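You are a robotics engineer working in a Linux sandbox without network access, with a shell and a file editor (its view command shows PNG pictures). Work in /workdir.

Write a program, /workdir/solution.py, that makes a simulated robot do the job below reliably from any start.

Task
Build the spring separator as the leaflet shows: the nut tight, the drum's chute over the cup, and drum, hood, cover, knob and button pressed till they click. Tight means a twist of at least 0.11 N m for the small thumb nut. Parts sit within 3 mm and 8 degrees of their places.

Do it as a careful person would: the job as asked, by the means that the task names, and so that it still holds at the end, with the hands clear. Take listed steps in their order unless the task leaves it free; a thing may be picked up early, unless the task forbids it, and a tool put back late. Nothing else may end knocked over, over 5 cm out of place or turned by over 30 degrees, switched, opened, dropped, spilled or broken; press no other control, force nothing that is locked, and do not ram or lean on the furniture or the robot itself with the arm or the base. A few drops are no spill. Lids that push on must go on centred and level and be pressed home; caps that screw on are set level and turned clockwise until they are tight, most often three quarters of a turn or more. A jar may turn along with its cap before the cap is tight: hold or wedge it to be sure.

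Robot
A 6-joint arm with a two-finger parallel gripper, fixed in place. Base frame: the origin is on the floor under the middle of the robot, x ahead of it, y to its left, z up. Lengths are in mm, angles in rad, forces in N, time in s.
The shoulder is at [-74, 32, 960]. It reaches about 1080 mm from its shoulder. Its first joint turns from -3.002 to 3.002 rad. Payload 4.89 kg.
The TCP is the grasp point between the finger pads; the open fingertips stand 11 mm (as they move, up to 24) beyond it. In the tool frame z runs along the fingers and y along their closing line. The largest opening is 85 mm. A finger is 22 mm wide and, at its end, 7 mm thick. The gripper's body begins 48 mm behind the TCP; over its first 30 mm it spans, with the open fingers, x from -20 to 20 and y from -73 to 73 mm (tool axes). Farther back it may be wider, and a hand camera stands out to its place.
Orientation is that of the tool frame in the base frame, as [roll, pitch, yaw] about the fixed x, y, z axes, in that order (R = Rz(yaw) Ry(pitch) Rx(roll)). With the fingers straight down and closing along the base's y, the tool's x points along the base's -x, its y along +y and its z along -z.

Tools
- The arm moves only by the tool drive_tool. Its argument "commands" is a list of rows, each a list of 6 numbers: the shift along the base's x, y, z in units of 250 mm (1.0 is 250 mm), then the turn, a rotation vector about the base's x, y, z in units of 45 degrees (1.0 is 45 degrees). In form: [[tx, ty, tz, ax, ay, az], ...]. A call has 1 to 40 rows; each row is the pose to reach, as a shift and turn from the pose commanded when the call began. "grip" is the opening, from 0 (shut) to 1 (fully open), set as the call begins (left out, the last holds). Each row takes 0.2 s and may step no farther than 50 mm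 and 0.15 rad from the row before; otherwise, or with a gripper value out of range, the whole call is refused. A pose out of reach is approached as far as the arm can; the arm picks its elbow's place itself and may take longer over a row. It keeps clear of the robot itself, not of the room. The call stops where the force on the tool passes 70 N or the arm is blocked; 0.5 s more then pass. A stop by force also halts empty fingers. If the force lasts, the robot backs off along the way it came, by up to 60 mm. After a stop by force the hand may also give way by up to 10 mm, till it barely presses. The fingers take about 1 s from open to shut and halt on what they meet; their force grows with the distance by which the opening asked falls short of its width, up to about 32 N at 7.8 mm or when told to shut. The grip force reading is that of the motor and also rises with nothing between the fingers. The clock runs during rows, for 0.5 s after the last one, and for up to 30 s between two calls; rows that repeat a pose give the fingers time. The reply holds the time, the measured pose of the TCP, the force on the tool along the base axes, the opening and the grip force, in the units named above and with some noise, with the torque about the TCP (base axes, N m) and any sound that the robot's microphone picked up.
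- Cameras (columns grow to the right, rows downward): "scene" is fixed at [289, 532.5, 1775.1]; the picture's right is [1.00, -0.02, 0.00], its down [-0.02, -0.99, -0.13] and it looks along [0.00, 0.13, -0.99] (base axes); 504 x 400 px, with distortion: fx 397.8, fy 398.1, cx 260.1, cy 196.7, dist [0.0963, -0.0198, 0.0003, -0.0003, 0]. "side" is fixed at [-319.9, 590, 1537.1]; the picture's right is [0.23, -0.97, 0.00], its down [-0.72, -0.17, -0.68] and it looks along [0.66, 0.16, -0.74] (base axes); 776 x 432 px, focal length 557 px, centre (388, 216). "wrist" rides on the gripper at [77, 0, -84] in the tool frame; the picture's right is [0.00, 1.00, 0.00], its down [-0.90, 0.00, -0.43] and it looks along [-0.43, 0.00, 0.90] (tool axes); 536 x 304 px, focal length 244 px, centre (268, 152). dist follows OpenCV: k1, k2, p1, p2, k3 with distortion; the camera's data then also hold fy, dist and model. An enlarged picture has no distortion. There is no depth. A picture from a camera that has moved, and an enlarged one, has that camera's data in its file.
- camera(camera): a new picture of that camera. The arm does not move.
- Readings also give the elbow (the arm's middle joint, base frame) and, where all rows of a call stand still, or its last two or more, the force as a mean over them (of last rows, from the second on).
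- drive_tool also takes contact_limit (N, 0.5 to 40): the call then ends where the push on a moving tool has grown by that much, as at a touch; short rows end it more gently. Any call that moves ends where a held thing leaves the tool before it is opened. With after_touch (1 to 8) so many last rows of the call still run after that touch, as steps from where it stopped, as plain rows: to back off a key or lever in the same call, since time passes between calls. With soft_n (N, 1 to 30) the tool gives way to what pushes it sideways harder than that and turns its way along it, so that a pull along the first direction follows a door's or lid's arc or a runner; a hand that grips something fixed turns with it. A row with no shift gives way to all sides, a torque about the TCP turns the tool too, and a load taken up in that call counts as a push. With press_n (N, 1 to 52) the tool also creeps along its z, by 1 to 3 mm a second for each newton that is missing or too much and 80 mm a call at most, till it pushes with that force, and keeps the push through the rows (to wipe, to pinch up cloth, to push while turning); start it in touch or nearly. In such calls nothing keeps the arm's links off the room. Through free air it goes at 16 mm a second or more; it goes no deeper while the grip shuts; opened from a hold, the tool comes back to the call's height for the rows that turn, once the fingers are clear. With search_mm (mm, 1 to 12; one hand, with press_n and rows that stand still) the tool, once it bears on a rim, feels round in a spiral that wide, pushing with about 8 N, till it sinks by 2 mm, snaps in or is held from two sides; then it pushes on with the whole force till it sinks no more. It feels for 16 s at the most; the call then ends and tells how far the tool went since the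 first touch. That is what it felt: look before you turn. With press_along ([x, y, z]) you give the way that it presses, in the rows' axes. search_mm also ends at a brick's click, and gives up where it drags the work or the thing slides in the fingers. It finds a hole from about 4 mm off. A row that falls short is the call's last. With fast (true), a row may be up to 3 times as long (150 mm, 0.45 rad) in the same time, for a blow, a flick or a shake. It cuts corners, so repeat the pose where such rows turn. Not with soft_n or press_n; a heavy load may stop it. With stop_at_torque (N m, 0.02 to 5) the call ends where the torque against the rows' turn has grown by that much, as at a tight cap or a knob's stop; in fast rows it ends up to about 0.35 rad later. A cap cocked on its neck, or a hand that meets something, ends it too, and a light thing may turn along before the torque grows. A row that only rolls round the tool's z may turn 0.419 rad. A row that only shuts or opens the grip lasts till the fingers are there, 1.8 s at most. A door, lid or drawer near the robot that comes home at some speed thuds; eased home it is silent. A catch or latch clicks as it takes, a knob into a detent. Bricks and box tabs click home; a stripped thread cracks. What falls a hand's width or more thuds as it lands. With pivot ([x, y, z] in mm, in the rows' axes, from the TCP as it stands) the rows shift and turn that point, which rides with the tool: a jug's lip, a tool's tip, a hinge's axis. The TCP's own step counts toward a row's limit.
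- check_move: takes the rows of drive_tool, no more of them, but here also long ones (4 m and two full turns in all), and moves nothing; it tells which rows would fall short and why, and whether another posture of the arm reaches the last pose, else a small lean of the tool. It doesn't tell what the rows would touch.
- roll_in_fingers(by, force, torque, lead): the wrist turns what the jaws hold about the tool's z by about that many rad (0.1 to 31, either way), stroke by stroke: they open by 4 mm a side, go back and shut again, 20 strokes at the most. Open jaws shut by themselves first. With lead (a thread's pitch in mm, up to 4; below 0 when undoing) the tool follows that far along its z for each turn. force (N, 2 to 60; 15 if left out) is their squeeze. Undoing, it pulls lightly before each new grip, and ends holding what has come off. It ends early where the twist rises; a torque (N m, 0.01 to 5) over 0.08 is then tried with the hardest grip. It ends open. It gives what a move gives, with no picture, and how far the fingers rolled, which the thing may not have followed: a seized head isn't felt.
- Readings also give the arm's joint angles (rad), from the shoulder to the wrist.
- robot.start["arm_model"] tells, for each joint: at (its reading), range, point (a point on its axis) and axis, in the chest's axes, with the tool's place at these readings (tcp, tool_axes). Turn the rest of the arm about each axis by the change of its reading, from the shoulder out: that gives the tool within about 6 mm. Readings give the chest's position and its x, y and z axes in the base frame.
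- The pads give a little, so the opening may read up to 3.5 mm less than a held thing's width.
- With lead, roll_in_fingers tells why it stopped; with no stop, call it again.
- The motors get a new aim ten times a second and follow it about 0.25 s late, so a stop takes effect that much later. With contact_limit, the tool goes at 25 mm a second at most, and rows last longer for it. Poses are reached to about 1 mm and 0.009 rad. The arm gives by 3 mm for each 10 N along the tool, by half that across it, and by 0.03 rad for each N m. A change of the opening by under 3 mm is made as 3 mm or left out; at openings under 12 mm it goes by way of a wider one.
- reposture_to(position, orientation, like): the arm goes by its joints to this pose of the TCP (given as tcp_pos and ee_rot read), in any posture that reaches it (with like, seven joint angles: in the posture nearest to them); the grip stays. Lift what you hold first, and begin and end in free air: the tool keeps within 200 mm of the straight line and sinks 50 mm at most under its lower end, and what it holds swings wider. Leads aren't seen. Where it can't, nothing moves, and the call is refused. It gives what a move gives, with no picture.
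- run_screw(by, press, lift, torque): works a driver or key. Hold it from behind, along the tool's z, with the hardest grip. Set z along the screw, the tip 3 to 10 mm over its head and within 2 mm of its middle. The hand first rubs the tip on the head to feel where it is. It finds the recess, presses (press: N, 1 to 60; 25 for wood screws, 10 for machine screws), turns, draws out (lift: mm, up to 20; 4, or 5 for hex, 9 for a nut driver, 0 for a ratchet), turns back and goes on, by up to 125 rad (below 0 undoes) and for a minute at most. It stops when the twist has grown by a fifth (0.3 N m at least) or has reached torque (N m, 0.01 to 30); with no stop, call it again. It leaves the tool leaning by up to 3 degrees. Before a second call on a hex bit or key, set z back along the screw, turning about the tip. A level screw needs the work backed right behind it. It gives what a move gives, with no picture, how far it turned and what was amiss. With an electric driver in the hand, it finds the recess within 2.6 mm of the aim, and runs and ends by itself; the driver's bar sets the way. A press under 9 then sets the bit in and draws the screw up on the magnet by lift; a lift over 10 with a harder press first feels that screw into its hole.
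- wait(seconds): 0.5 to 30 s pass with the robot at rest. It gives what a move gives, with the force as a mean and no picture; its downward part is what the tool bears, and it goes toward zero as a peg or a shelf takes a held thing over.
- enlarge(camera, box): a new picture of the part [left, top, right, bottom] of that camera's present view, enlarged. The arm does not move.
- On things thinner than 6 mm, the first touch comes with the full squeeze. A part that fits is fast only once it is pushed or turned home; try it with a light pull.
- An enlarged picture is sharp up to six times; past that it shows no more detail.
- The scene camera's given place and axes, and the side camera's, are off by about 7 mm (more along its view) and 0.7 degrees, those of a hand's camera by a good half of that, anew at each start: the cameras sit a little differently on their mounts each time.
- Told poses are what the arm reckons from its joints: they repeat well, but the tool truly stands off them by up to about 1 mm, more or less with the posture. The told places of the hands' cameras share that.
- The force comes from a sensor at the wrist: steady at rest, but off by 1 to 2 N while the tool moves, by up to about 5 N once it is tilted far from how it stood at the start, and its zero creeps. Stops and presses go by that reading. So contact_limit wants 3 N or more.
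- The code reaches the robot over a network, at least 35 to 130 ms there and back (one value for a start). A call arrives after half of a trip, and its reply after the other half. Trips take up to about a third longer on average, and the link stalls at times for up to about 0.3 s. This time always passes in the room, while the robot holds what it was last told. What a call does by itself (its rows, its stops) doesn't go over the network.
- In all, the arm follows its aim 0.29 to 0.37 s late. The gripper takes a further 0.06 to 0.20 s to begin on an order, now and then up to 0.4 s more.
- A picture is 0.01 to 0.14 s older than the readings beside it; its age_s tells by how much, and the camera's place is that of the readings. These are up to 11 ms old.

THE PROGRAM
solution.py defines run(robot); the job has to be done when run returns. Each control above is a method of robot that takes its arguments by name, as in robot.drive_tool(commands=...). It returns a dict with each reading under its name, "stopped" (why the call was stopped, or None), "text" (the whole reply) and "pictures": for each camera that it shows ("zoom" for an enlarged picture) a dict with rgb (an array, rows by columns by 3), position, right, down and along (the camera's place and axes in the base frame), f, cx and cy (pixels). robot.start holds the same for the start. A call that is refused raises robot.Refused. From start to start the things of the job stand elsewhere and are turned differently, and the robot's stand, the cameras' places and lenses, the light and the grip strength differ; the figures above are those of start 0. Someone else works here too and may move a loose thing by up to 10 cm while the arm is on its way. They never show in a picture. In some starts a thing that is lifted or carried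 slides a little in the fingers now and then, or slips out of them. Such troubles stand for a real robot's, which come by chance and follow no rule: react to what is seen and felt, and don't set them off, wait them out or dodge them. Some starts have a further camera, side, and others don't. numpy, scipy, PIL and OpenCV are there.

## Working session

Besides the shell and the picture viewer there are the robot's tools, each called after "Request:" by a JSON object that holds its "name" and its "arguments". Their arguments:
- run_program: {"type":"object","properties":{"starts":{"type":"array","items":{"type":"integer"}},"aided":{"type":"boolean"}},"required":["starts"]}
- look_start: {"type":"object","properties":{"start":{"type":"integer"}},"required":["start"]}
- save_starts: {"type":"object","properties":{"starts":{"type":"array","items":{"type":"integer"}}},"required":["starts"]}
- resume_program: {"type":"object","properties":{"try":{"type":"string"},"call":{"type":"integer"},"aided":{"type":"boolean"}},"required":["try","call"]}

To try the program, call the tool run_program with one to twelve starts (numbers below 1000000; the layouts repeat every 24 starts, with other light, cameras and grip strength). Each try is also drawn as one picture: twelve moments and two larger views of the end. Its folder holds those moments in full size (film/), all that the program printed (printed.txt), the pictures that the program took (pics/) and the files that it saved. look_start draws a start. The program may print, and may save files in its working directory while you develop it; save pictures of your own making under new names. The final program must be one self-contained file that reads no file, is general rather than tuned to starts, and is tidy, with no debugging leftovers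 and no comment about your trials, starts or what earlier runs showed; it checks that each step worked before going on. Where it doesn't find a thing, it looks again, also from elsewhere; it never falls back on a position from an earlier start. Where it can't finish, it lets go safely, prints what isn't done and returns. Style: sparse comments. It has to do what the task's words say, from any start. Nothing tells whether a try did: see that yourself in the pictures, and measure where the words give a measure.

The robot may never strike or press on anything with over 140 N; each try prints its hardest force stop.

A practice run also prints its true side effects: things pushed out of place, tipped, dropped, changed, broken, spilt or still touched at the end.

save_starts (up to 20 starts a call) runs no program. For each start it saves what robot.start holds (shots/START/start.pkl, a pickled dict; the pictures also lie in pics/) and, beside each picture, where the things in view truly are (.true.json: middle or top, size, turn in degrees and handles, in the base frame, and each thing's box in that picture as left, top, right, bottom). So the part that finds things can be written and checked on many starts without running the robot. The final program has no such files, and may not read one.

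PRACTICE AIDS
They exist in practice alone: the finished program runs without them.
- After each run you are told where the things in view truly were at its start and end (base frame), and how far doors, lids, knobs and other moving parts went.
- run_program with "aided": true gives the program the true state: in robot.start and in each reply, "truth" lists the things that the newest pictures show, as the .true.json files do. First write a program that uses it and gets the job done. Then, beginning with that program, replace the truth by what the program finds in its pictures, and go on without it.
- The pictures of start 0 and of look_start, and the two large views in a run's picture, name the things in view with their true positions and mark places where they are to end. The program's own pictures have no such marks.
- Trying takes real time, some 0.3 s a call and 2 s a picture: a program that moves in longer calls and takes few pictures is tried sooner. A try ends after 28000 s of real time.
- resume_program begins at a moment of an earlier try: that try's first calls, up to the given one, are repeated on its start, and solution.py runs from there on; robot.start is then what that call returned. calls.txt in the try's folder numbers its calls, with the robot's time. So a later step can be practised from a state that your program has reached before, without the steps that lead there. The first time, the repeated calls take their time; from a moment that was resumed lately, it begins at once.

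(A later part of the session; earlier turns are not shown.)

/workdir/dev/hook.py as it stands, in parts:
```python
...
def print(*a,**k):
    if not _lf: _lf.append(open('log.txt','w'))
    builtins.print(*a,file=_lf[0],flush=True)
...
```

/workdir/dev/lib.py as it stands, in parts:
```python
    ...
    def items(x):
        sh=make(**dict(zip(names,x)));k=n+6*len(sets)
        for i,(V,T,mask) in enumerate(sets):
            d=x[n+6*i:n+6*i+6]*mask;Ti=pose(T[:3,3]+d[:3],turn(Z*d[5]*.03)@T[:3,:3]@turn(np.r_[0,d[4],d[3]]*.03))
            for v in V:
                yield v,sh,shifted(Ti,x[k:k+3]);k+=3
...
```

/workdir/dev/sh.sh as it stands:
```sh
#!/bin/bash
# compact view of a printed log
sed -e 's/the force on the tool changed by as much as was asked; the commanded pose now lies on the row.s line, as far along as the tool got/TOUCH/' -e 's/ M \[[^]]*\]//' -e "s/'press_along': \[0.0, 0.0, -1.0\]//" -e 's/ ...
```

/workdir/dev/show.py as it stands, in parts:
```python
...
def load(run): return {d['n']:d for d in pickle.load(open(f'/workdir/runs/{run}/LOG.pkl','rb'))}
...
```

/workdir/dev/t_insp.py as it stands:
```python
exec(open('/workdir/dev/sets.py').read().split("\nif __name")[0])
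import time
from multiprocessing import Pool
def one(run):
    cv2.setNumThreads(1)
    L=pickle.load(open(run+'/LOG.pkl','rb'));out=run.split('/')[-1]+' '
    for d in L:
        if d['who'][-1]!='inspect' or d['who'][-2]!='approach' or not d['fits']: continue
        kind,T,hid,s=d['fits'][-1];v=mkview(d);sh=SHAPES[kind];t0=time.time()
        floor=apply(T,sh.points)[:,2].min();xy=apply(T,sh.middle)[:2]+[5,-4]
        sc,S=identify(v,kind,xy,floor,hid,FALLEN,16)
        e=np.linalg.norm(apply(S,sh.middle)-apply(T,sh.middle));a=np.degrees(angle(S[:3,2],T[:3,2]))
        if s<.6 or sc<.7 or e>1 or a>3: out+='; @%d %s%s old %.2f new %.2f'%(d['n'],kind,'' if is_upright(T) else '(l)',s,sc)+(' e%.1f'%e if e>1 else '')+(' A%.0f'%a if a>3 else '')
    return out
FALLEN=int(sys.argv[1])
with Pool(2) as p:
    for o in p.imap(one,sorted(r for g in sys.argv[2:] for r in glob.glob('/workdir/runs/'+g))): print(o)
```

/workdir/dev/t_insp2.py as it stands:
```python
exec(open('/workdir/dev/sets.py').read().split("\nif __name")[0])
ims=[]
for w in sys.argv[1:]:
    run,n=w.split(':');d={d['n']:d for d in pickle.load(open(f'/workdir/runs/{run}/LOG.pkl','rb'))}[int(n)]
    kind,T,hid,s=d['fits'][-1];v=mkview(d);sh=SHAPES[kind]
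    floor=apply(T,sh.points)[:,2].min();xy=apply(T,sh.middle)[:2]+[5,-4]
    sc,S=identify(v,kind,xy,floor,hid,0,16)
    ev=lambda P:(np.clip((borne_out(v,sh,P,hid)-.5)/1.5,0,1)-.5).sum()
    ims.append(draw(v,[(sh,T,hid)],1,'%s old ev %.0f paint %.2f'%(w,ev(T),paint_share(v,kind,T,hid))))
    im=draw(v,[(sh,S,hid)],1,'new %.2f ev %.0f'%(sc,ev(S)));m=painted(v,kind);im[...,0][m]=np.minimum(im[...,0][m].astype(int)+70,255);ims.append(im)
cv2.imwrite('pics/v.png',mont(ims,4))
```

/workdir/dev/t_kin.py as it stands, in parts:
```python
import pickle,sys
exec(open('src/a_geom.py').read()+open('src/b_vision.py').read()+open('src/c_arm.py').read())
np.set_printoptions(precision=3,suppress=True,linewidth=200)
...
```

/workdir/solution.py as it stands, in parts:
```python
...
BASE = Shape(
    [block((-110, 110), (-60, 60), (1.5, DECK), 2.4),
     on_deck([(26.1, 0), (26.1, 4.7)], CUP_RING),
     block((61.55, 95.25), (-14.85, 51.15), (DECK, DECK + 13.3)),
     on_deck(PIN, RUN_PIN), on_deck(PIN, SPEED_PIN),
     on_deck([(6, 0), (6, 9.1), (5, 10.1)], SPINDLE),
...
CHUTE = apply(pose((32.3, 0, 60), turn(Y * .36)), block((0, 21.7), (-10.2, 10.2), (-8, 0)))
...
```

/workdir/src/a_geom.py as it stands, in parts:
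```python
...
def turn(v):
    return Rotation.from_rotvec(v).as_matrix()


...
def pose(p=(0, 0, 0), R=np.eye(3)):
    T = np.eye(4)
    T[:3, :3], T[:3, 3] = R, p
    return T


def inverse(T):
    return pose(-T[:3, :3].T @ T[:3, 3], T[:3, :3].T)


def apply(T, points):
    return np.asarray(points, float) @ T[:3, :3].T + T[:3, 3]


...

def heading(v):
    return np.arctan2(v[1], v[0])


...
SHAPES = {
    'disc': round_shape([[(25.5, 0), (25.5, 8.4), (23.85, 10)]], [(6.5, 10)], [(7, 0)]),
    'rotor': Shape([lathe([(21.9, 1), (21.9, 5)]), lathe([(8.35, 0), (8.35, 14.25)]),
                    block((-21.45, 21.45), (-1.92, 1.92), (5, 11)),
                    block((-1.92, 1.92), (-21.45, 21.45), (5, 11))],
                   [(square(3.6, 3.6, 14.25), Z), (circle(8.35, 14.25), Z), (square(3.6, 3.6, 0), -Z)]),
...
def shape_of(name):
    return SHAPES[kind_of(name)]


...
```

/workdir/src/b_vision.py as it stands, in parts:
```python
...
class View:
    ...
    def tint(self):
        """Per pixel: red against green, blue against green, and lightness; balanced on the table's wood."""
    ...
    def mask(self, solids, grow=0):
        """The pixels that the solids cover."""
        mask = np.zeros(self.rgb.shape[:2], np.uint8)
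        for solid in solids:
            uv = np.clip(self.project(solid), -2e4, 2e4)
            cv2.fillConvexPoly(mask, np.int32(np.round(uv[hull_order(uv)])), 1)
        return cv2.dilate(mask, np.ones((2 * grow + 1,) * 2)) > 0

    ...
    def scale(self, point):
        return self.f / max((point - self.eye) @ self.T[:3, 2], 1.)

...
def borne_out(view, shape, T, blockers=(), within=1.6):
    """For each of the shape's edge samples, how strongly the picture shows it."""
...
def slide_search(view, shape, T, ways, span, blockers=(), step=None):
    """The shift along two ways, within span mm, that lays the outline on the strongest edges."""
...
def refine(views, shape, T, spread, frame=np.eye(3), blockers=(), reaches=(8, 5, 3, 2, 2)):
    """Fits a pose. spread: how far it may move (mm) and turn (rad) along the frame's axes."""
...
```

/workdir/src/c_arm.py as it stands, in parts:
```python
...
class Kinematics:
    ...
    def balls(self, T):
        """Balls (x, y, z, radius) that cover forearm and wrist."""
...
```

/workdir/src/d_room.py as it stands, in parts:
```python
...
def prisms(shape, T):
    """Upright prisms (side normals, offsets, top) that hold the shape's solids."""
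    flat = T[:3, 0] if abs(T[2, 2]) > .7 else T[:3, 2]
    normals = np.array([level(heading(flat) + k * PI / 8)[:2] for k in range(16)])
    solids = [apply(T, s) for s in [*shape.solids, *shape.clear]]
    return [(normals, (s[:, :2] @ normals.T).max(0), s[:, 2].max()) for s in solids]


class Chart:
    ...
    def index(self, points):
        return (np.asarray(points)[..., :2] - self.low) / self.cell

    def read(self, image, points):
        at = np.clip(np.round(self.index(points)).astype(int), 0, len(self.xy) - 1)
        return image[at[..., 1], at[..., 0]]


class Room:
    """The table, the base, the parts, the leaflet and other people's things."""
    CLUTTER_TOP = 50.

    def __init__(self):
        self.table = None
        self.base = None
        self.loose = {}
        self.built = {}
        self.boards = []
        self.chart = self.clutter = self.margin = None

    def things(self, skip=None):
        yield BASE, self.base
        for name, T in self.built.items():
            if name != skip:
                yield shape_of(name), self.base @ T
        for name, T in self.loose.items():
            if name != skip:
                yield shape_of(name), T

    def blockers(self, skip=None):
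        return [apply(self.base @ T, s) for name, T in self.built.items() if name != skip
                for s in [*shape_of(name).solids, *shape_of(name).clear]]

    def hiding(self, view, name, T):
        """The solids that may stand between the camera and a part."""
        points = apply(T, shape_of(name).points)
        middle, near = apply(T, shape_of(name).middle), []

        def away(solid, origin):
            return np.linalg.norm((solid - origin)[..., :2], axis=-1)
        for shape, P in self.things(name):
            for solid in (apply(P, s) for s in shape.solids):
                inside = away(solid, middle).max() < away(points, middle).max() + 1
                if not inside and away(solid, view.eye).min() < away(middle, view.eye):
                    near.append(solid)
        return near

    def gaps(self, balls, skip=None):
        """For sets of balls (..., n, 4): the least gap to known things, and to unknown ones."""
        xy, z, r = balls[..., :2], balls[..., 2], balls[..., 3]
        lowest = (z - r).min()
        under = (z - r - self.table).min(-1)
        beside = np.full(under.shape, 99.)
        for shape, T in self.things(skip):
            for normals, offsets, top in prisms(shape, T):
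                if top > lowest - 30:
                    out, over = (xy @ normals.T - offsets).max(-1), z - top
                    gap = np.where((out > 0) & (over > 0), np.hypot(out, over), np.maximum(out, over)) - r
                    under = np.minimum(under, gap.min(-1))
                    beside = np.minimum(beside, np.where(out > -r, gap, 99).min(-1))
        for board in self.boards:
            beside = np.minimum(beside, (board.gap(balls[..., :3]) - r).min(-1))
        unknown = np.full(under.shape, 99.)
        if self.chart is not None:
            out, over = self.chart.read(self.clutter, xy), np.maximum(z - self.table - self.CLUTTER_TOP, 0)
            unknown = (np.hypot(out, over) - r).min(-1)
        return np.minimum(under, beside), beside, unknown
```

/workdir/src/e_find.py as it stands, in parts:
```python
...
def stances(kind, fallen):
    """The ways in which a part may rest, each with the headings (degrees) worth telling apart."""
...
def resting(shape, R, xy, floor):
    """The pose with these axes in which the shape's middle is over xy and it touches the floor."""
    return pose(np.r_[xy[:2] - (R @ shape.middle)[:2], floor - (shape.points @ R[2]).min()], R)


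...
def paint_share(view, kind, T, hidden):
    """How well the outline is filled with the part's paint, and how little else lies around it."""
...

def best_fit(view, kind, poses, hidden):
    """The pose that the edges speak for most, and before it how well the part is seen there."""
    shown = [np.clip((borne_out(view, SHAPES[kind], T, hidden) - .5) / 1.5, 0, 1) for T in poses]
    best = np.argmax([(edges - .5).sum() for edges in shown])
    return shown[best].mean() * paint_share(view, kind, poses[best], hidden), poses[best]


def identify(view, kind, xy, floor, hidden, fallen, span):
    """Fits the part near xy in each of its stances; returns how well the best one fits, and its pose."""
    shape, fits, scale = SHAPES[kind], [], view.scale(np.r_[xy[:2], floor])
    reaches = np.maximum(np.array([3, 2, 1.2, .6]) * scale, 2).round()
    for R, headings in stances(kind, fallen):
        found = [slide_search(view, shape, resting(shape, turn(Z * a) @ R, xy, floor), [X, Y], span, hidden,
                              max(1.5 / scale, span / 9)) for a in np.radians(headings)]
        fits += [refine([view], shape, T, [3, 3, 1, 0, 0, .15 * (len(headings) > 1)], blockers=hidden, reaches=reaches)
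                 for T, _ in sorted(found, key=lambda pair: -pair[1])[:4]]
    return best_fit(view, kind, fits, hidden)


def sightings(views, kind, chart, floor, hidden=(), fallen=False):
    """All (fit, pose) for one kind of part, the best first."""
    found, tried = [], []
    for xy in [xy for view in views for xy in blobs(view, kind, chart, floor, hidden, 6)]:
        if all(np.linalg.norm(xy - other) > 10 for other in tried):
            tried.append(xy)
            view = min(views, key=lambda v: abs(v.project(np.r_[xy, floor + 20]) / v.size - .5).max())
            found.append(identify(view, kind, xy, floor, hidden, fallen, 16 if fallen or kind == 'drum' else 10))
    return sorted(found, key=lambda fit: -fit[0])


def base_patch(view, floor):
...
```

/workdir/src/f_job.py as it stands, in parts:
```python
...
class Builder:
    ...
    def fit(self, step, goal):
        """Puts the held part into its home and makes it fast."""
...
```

View /workdir/pics/v.png

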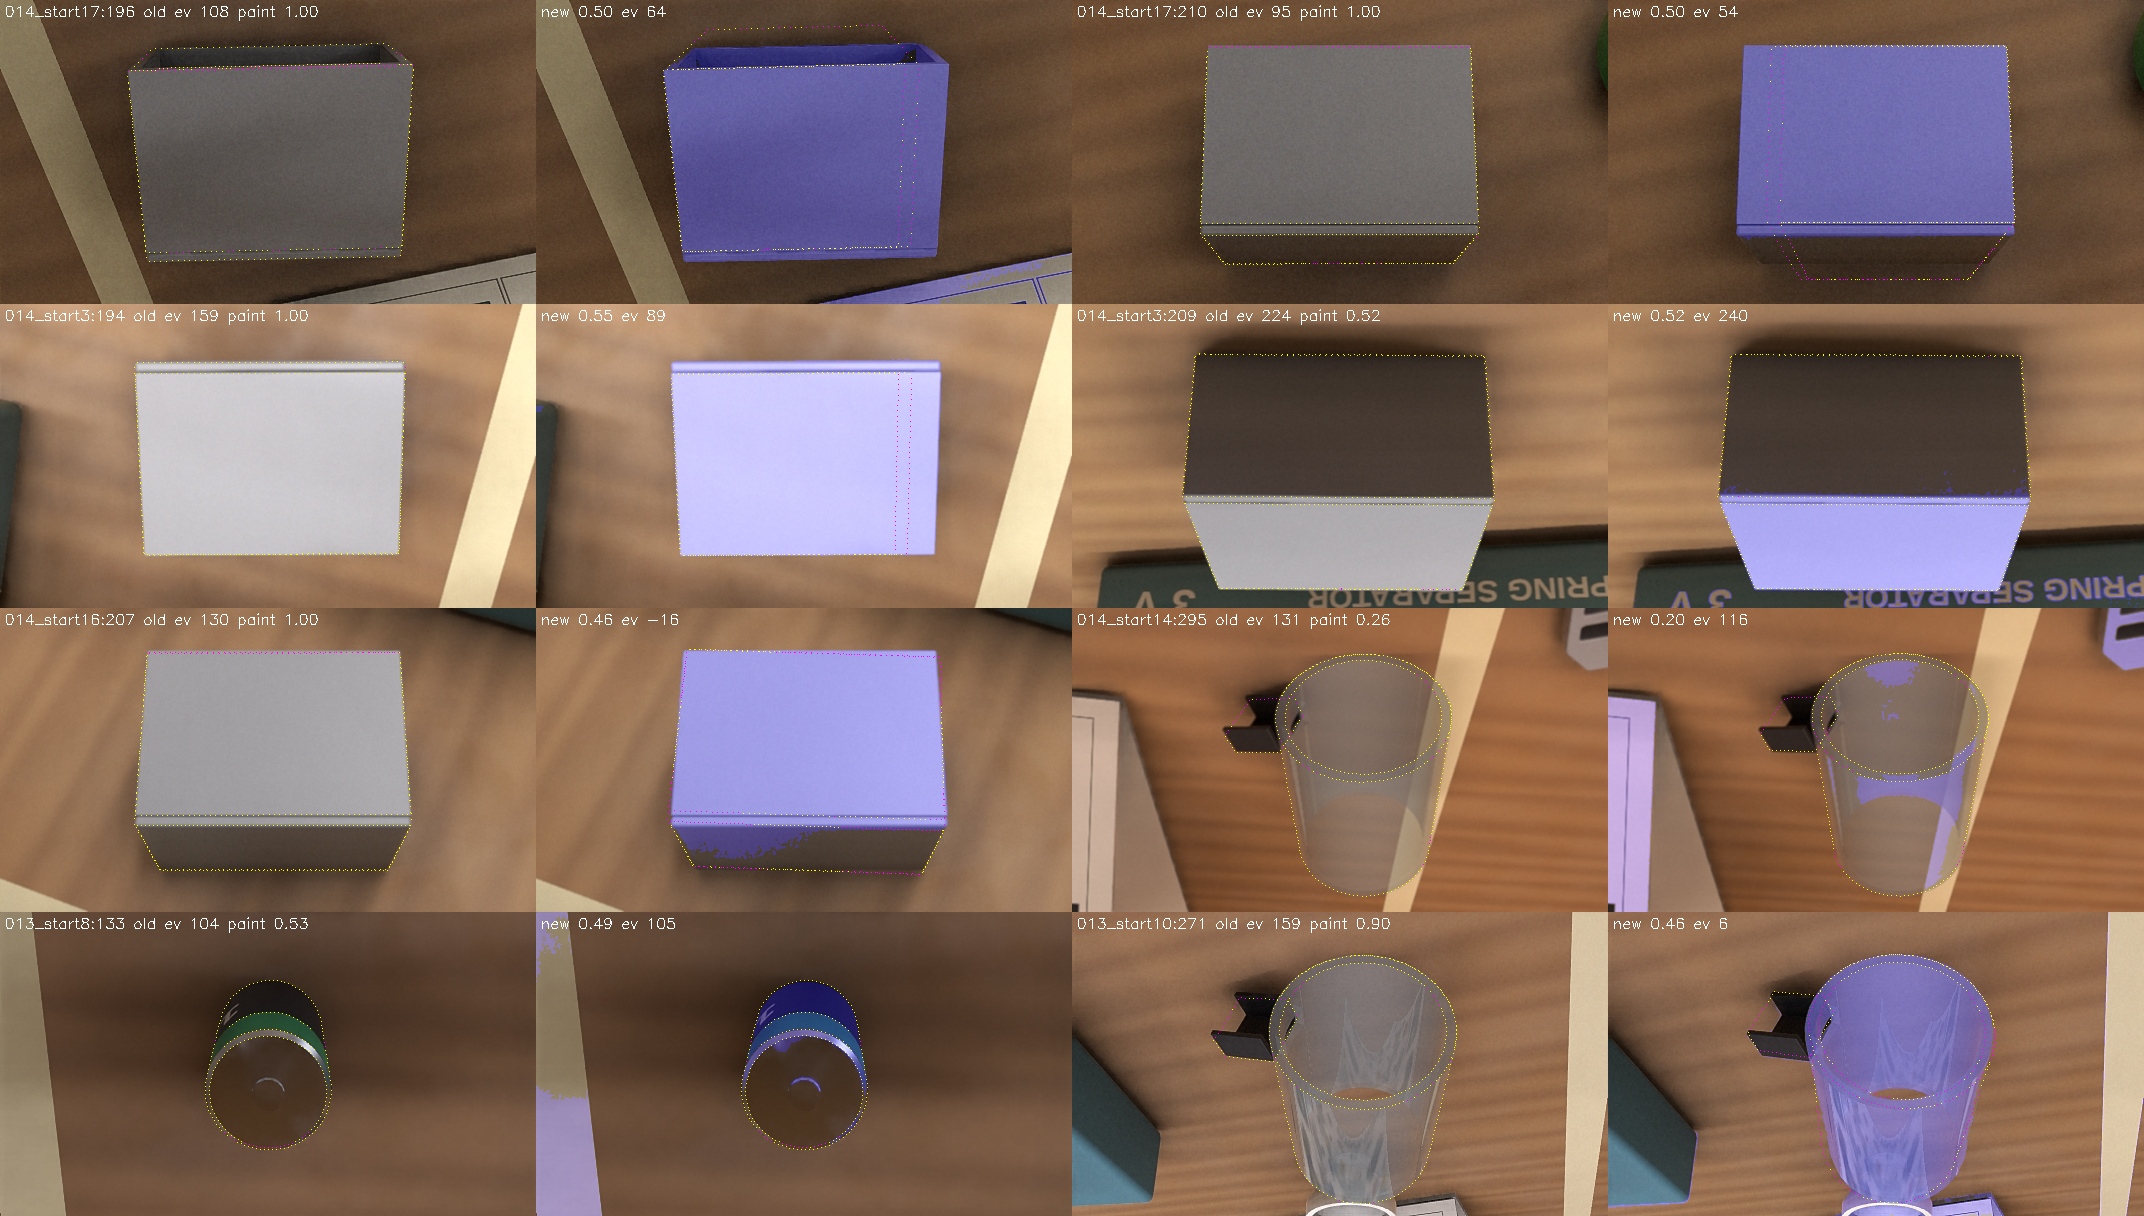

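```bash
cd /workdir && python - <<'E'
p='src/e_find.py';s=open(p).read()
old=s[s.index("def best_fit("):s.index("def sightings(")]
new='''def best_fit(view, kind, poses, hidden):
    """The pose that the edges speak for most, and before it how well the part is seen there."""
    shown = [np.clip((borne_out(view, SHAPES[kind], T, hidden) - .5) / 1.5, 0, 1) for T in poses]
    best = np.argmax([(edges - .5).sum() for edges in shown])
    return shown[best].mean() * paint_share(view, kind, poses[best], hidden), poses[best]


def settle(view, kind, T, hidden, span=4):
    """Fits a resting part whose pose is known to within span mm and a few degrees."""
    shape = SHAPES[kind]
    middle = apply(T, shape.middle)
    turning = kind in ('rotor', 'cover', 'drum') or not is_on_end(T)
    tries = [pose(middle, turn(Z * a)) @ pose(-middle) @ T for a in np.radians([0, -3, 3, -6, 6] if turning else [0])]
    T = max((slide_search(view, shape, S, [X, Y], span, hidden) for S in tries), key=lambda found: found[1])[0]
    reaches = np.maximum(np.array([1.5, 1, .6, .5]) * view.scale(middle), 2).round()
    return refine([view], shape, T, [2, 2, 1, 0, 0, .1 * turning], blockers=hidden, reaches=reaches)


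def identify(view, kind, xy, floor, hidden, fallen, span):
    """Fits the part near xy in each of its stances; returns how well the best one fits, and its pose."""
    shape, fits = SHAPES[kind], []
    step = max(1.5 / view.scale(np.r_[xy[:2], floor]), span / 9)
    for R, headings in stances(kind, fallen):
        found = [slide_search(view, shape, resting(shape, turn(Z * a) @ R, xy, floor), [X, Y], span, hidden, step)
                 for a in np.radians(headings)]
        fits += [settle(view, kind, T, hidden) for T, _ in sorted(found, key=lambda pair: -pair[1])[:4]]
    return best_fit(view, kind, fits, hidden)


'''
s=s.replace(old,new)
open(p,'w').write(s)
p='src/a_geom.py';s=open(p).read()
s=s.replace('''def heading(v):''','''def is_on_end(T):
    return abs(T[2, 2]) > .9


def heading(v):''');open(p,'w').write(s)
E
sed -i "s/if s<.6 or sc<.7 or e>1 or a>3: out+='; @%d %s%s old %.2f new %.2f'%(d\['n'\],kind,'' if is_upright(T) else '(l)',s,sc)/su=support(v,sh,S,hid)\n        if s<.6 or su<.75 or sc<.4 or e>2 or a>3: out+='; @%d %s%s old %.2f new %.2f sc %.2f'%(d['n'],kind,'' if is_upright(T) else '(l)',s,su,sc)/" dev/t_insp.py
time python dev/t_insp.py 0 '014_*' '013_*';  time python dev/t_insp.py 1 '014_*' '013_*' | cut -c1-900
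```

```text
013_start1 
013_start10 
013_start11 
013_start12 
013_start13 
013_start2 
013_start3 
013_start4 
013_start6 
013_start7 
013_start8 
013_start9 ; @257 drum(l) old 0.61 new 0.71 sc 0.65 A179
014_start1 
014_start12 
014_start13 ; @280 drum(l) old 0.69 new 0.71 sc 0.60
014_start14 ; @295 drum(l) old 0.90 new 0.90 sc 0.21
014_start15 
014_start16 ; @170 knob old 0.71 new 0.73 sc 0.64
014_start17 ; @193 cover(l) old 0.36 new 0.45 sc 0.04 e20.6 A90
014_start3 ; @273 drum(l) old 0.67 new 0.68 sc 0.57
014_start6 
014_start7 
013_start1 
013_start10 
013_start11 
013_start12 
013_start13 
013_start2 
013_start3 
013_start4 
013_start6 
013_start7 
013_start8 
013_start9 ; @257 drum(l) old 0.61 new 0.71 sc 0.65 A179
014_start1 
014_start12 
014_start13 ; @280 drum(l) old 0.69 new 0.71 sc 0.60
014_start14 ; @295 drum(l) old 0.90 new 0.90 sc 0.21
014_start15 
014_start16 ; @170 knob old 0.71 new 0.73 sc 0.71 e1.2 A180
014_start17 ; @193 cover(l) old 0.36 new 0.45 sc 0.04 e20.6 A90
014_start3 ; @273 drum(l) old 0.67 new 0.68 sc 0.57
014_start6 
014_start7 
real	0m30.637s
user	0m57.796s
sys	0m1.226s

real	0m53.790s
user	1m41.116s
sys	0m2.111s
```

```bash
cd /workdir && time python dev/t_find.py
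```

```text
013_start10
  dis 1.00/0.76hop; rot 1.00; nut 0.76/0.50@365; bat 0.90 0.87/0.50@298; but 0.66/0.70@423; kno 0.89/0.57hoo; cov 0.94/0.64dru; cup 0.98; dru 0.88/0.52@402; rin 1.00; hoo 1.00; hop 0.99/0.70dis; 31s
013_start11
  dis 1.00/0.85hop; rot 1.00; nut 0.77/0.61@349; bat 0.93 0.97/0.56@360; but 0.89; kno 0.91/0.60hoo; cov 0.96/0.68dru; cup 0.97; dru 0.79/0.46cov; rin 1.00; hoo 1.00; hop 0.99/0.69dis; 30s
013_start2
  dis 1.00/0.81hop; rot 1.00; nut 0.73/0.58@353; bat 0.90 0.94/0.50@280; but 0.73; kno 1.00/0.52@247; cov 0.89/0.56dru; cup 0.96; dru 0.83/0.51cov; rin 1.00; hoo 1.00; hop 0.98/0.70dis; 39s
013_start4
  dis 1.00/0.83hop; rot 1.00; nut 0.71/0.49@320; bat 0.94 0.96/0.48@341; but 0.79/0.68@425; kno 0.93/0.44@404; cov 0.86/0.50dru; cup 0.97; dru 0.65/0.50@329; rin 1.00; hoo 0.98; hop 0.98/0.68dis; 30s
013_start8
  dis 1.00/0.86hop; rot 1.00; nut 1.00/0.51@380; bat 0.90 0.88/0.57@309; but 0.79; kno 0.84/0.60hoo; cov 0.92; cup 0.97; dru 0.93/0.53cov; rin 1.00; hoo 1.00; hop 0.93/0.70dis; 25s
013_start9
  dis 0.77/0.79hop; rot 1.00; nut 0.88/0.65@343; bat 0.90 0.89/0.52@381; but 0.91/0.80@455; kno 0.91/0.58hoo; cov 0.98/0.52dru; cup 0.98; dru 0.84/0.35cov; rin 1.00; hoo 1.00; hop 0.98/0.62dis; 40s
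014_start1
  dis 0.86/0.80hop; rot 1.00; nut 1.00/0.49@292; bat 0.90 0.97/0.57@345; but 0.71/0.51@428; kno 0.80/0.44@182; cov 0.95/0.41dru; cup 0.96; dru 0.85/0.78cov; rin 1.00; hoo 1.00; hop 0.99/0.66dis; 30s
014_start12
  dis 1.00/0.83hop; rot 0.98; nut 0.81/0.62@375; bat 0.83 0.87/0.50@363; but 0.76; kno 0.82/0.39bat; cov 0.93/0.68dru; cup 0.99; dru 0.86/0.46@457; rin 0.99; hoo 0.97; hop 0.95/0.61dis; 29s
014_start13
  dis 1.00/0.81hop; rot 1.00; nut 0.77/0.53@368; bat 0.95 0.97/0.56@291; but 0.85/0.52@467; kno 1.00/0.40@387; cov 0.82/0.47dru; cup 0.98; dru 0.84/0.43cov; rin 0.96; hoo 0.91; hop 0.99/0.70dis; 27s
014_start14
  dis 1.00/0.65hop; rot 1.00; nut 0.94/0.60@441; bat 0.73 0.87/0.44@296; but 0.69/0.57@361; kno 0.96/0.58@380; cov 0.88; cup 0.98; dru 0.54/0.37@399; rin 1.00; hoo 1.00; hop 0.97/0.70dis; 31s
014_start15
  dis 1.00/0.70hop; rot 1.00; nut 0.84/0.49@322; bat 0.89 0.93/0.59@311; but 0.82/0.54@466; kno 0.98/0.36@370; cov 0.90/0.66dru; cup 0.98; dru 0.93/0.54cov; rin 1.00; hoo 0.88; hop 0.98/0.66dis; 27s
014_start16
  dis 0.78/0.68hop; rot 1.00; nut 0.97/0.62@372; bat 0.91 0.91/0.65@307; but 0.74; kno 0.87/0.42@280; cov 0.89/0.42dru; cup 0.95; dru 0.84/0.54cov; rin 1.00; hoo 0.92; hop 0.97/0.68dis; 39s
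014_start17
  dis 1.00/0.77hop; rot 1.00; nut 1.00/0.51@329; bat 0.94 0.95/0.51@254; but 0.74/0.60@407; kno 0.91/0.57hoo; cov 0.88/0.41@454; cup 0.98; dru 0.95/0.52@384; rin 1.00; hoo 0.94; hop 0.97/0.72dis; 32s
014_start3
  dis 0.91/0.80hop; rot 1.00; nut 0.82/0.56@319; bat 0.97 0.96/0.48@310; but 1.00; kno 0.96/0.55@253; cov 0.94/0.48@425; cup 0.94; dru 0.72 A180/0.59cov; rin 1.00; hoo 0.93; hop 0.98/0.73dis; 31s
014_start6
  dis 1.00/0.70hop; rot 1.00; nut 0.69/0.55@302; bat 0.91 0.90/0.44@289; but 0.88; kno 1.00/0.42@268; cov 0.98/0.58dru; cup 0.98; dru 0.75/0.61cov; rin 0.95; hoo 0.93; hop 0.98/0.66dis; 28s
014_start7
  dis 1.00/0.83hop; rot 1.00/0.79@408; nut 0.72/0.50@389; bat 0.95 0.94/0.57@295; but 0.72/0.53@413; kno 0.64/0.54hoo; cov 0.96/0.63dru; cup 0.98; dru 0.65/0.46cov; rin 1.00; hoo 0.86; hop 0.98/0.72dis; 35s
real	4m27.543s
user	8m16.405s
sys	0m1.882s
```

```bash
cd /workdir && python dev/t_insp2.py 013_start9:257 014_start3:273 014_start13:280 014_start16:170; grep -n -A14 "@257" runs/013_start9/log.txt | dev/sh.sh /dev/stdin | cut -c1-200
```

```text
324:  @257 inspect drum support 0.61 [274.98 810.61 769.4 ] yaw -106.2 tilt 90.0
325-next_move ('drum', 'raise', 1.9, 59.2, 'lean', 45, 45, 'q6', ([-1.42, -1.17]), ([330.98, 613.08])) cpu 0.5
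326-  #258 t=449 3 {'grip': 0.87} [195.1, 834.0, 842.6] F [-1.3, -1.7, 2.0] w 74.8 0.2
327-  #259 t=450 3 [195.3, 833.9, 827.8] F [-1.5, -1.4, 1.5] w 74.8 0.1
328-  @260 inspect drum support 0.80 [275.23 810.75 769.31] yaw -106.3 tilt 90.0
329-  #261 t=454 10 {'cl': 7} [243.7, 819.6, 776.9] F [-1.2, -1.5, 2.3] w 74.8 0.1
330-  #262 t=456 1 {'grip': 0.0} [243.6, 819.6, 777.1] F [-1.2, -1.5, 2.3] w 59.5 31.1
331-  #263 t=457 1 [244.1, 819.7, 796.9] F [-1.1, -1.4, 1.2] w 59.5 31.2
332-  #264 t=461 19 [334.4, 605.5, 806.9] F [1.6, -1.4, -0.8] w 59.5 30.9
333-  @265 check_hold drum support 0.91 [331.   613.2  774.35] yaw 179.8 tilt 0.3
334-hold drum shift [-0.15 -0.01 -0.01] turn [0.03 0.15 0.01]
335-  #266 t=462 2 [334.1, 605.9, 777.9] F [0.7, -1.3, -1.0] w 59.5 31.6
336-  #267 t=464 7 {'cl': 3.5} [334.0, 605.8, 772.0] F [0.6, -2.1, 0.2] w 59.5 31.4 stopped in row 6: TOUCH
337-  #268 t=465 1 {'grip': 0.87} [334.0, 605.8, 772.1] F [0.7, -1.8, -0.2] w 74.4 0.0
338-  #269 t=467 6 [361.7, 538.3, 844.0] F [1.3, -1.3, -0.8] w 74.4 0.0
```

View /workdir/pics/v.png

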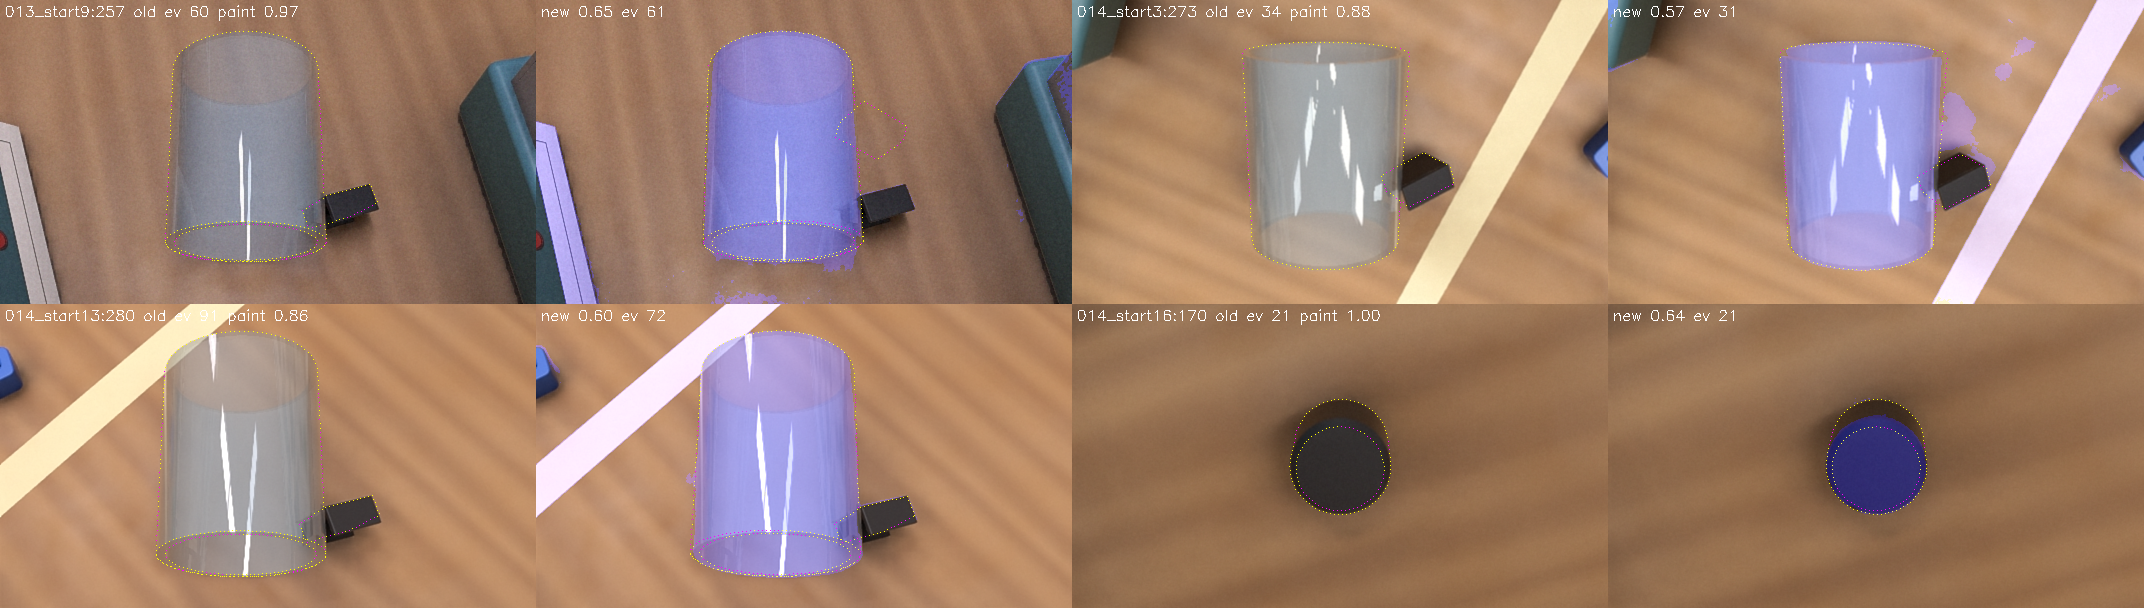

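```bash
cd /workdir && python - <<'E'
p='src/e_find.py';s=open(p).read()
old=s[s.index("def best_fit("):s.index("def settle(")]
new='''def best_fit(view, kind, poses, hidden):
    """The pose that the picture speaks for most, and before it how well the part is seen there."""
    fits = []
    for T in poses:
        shown = np.clip((borne_out(view, SHAPES[kind], T, hidden) - .5) / 1.5, 0, 1)
        bias = -.08 * (T[2, 2] < -.9)
        if kind == 'drum':
            chute = view.tint[view.mask([apply(T, CHUTE)]), 2]
            bias += .3 * (np.sum(chute < -.35) / (len(chute) + 1) - .7)
        fits.append(((shown - .5 + bias).sum(), shown.mean(), T))
    _, share, T = max(fits, key=lambda fit: fit[0])
    return share * paint_share(view, kind, T, hidden), T


'''
s=s.replace(old,new)
open(p,'w').write(s)

p='src/d_room.py';s=open(p).read()
old=s[s.index("class Room:"):]
new='''class Room:
    """The table, the base, the parts, the leaflet and other people's things."""
    CLUTTER_TOP, LEAFLET_SLOPE = 50., np.radians(62)

    def __init__(self):
        self.table = self.base = None
        self.loose = {}
        self.built = {}
        self.chart = self.clutter = self.leaflet = None

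    def things(self, skip=None):
        yield BASE, self.base
        for name, T in self.built.items():
            if name != skip:
                yield shape_of(name), self.base @ T
        for name, T in self.loose.items():
            if name != skip:
                yield shape_of(name), T

    def bodies(self):
        return [body for shape, T in self.things() for body in shape.at(T)]

    def on_base(self, base, skip=None):
        """The solids of the built parts, for this pose of the base."""
        return [body for name, T in self.built.items() if name != skip for body in shape_of(name).at(base @ T)]

    def is_over_base(self, point):
        return bool(np.all(abs(apply(inverse(self.base), point)[:2]) < [110, 60]))

    def hiding(self, view, name, T):
        """The solids that may stand between the camera and a part."""
        points = apply(T, shape_of(name).points)
        middle, near = apply(T, shape_of(name).middle), []

        def away(solid, origin):
            return np.linalg.norm((solid - origin)[..., :2], axis=-1)
        for shape, P in self.things(name):
            for solid in (apply(P, s) for s in shape.solids):
                inside = away(solid, middle).max() < away(points, middle).max() + 1
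                if not inside and away(solid, view.eye).min() < away(middle, view.eye):
                    near.append(solid)
        return near

    def gaps(self, balls, skip=None):
        """For sets of balls (..., n, 4), the least gaps: to known things, to their sides, and to foreign things."""
        xy, z, r = balls[..., :2], balls[..., 2], balls[..., 3]
        lowest = (z - r).min()
        under = (z - r - self.table).min(-1)
        beside = np.full(under.shape, 99.)
        for shape, T in self.things(skip):
            for normals, offsets, top in prisms(shape, T):
                if top > lowest - 30:
                    out, over = (xy @ normals.T - offsets).max(-1), z - top
                    gap = np.where((out > 0) & (over > 0), np.hypot(out, over), np.maximum(out, over)) - r
                    under = np.minimum(under, gap.min(-1))
                    beside = np.minimum(beside, np.where(out > -r, gap, 99).min(-1))
        if self.chart is None:
            return under, beside, np.full(under.shape, 99.)
        height = z - self.table
        low = np.hypot(self.chart.read(self.clutter, xy), np.maximum(height - self.CLUTTER_TOP, 0))
        tall = height * np.cos(self.LEAFLET_SLOPE) + self.chart.read(self.leaflet, xy) * np.sin(self.LEAFLET_SLOPE)
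        return under, beside, (np.minimum(low, tall) - r).min(-1)
'''
s=s.replace(old,new)
s=s.replace("solids = [apply(T, s) for s in [*shape.solids, *shape.clear]]\n    return [(normals, (s[:, :2] @ normals.T).max(0), s[:, 2].max()) for s in solids]","return [(normals, (s[:, :2] @ normals.T).max(0), s[:, 2].max()) for s in shape.at(T)]")
open(p,'w').write(s)
E
python dev/t_insp.py 1 '014_*' '013_*' | grep ';'; python dev/t_find.py 014_start3 014_start14; python - <<'E'
import json
t=json.load(open('/workdir/shots/7/pics/000_scene.true.json'))
t=t if isinstance(t,list) else list(t.values())[0]
for x in t: print(x['name'],x['centre'],x.get('yaw'),x.get('size'))
E
```

```text
013_start9 ; @257 drum(l) old 0.61 new 0.67 sc 0.62
014_start13 ; @280 drum(l) old 0.69 new 0.71 sc 0.60
014_start14 ; @295 drum(l) old 0.90 new 0.90 sc 0.21
014_start16 ; @170 knob old 0.71 new 0.73 sc 0.64
014_start17 ; @193 cover(l) old 0.36 new 0.45 sc 0.04 e20.6 A90
014_start3 ; @273 drum(l) old 0.67 new 0.68 sc 0.57
014_start3
  dis 0.91/0.80hop; rot 1.00; nut 0.82/0.56@319; bat 0.97 0.96/0.48@310; but 1.00; kno 0.96/0.55@253; cov 0.94/0.48@425; cup 0.94; dru 0.68/0.59cov; rin 1.00; hoo 0.93; hop 0.98/0.73dis; 31s
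014_start14
  dis 1.00/0.65hop; rot 1.00; nut 0.94/0.60@441; bat 0.73 0.87/0.44@296; but 0.69/0.57@361; kno 0.96/0.58@380; cov 0.88; cup 0.98; dru 0.54/0.37@399; rin 1.00; hoo 1.00; hop 0.97/0.70dis; 33sTraceback (most recent call last):
  File "<stdin>", line 4, in <module>
TypeError: 'float' object is not iterable
```

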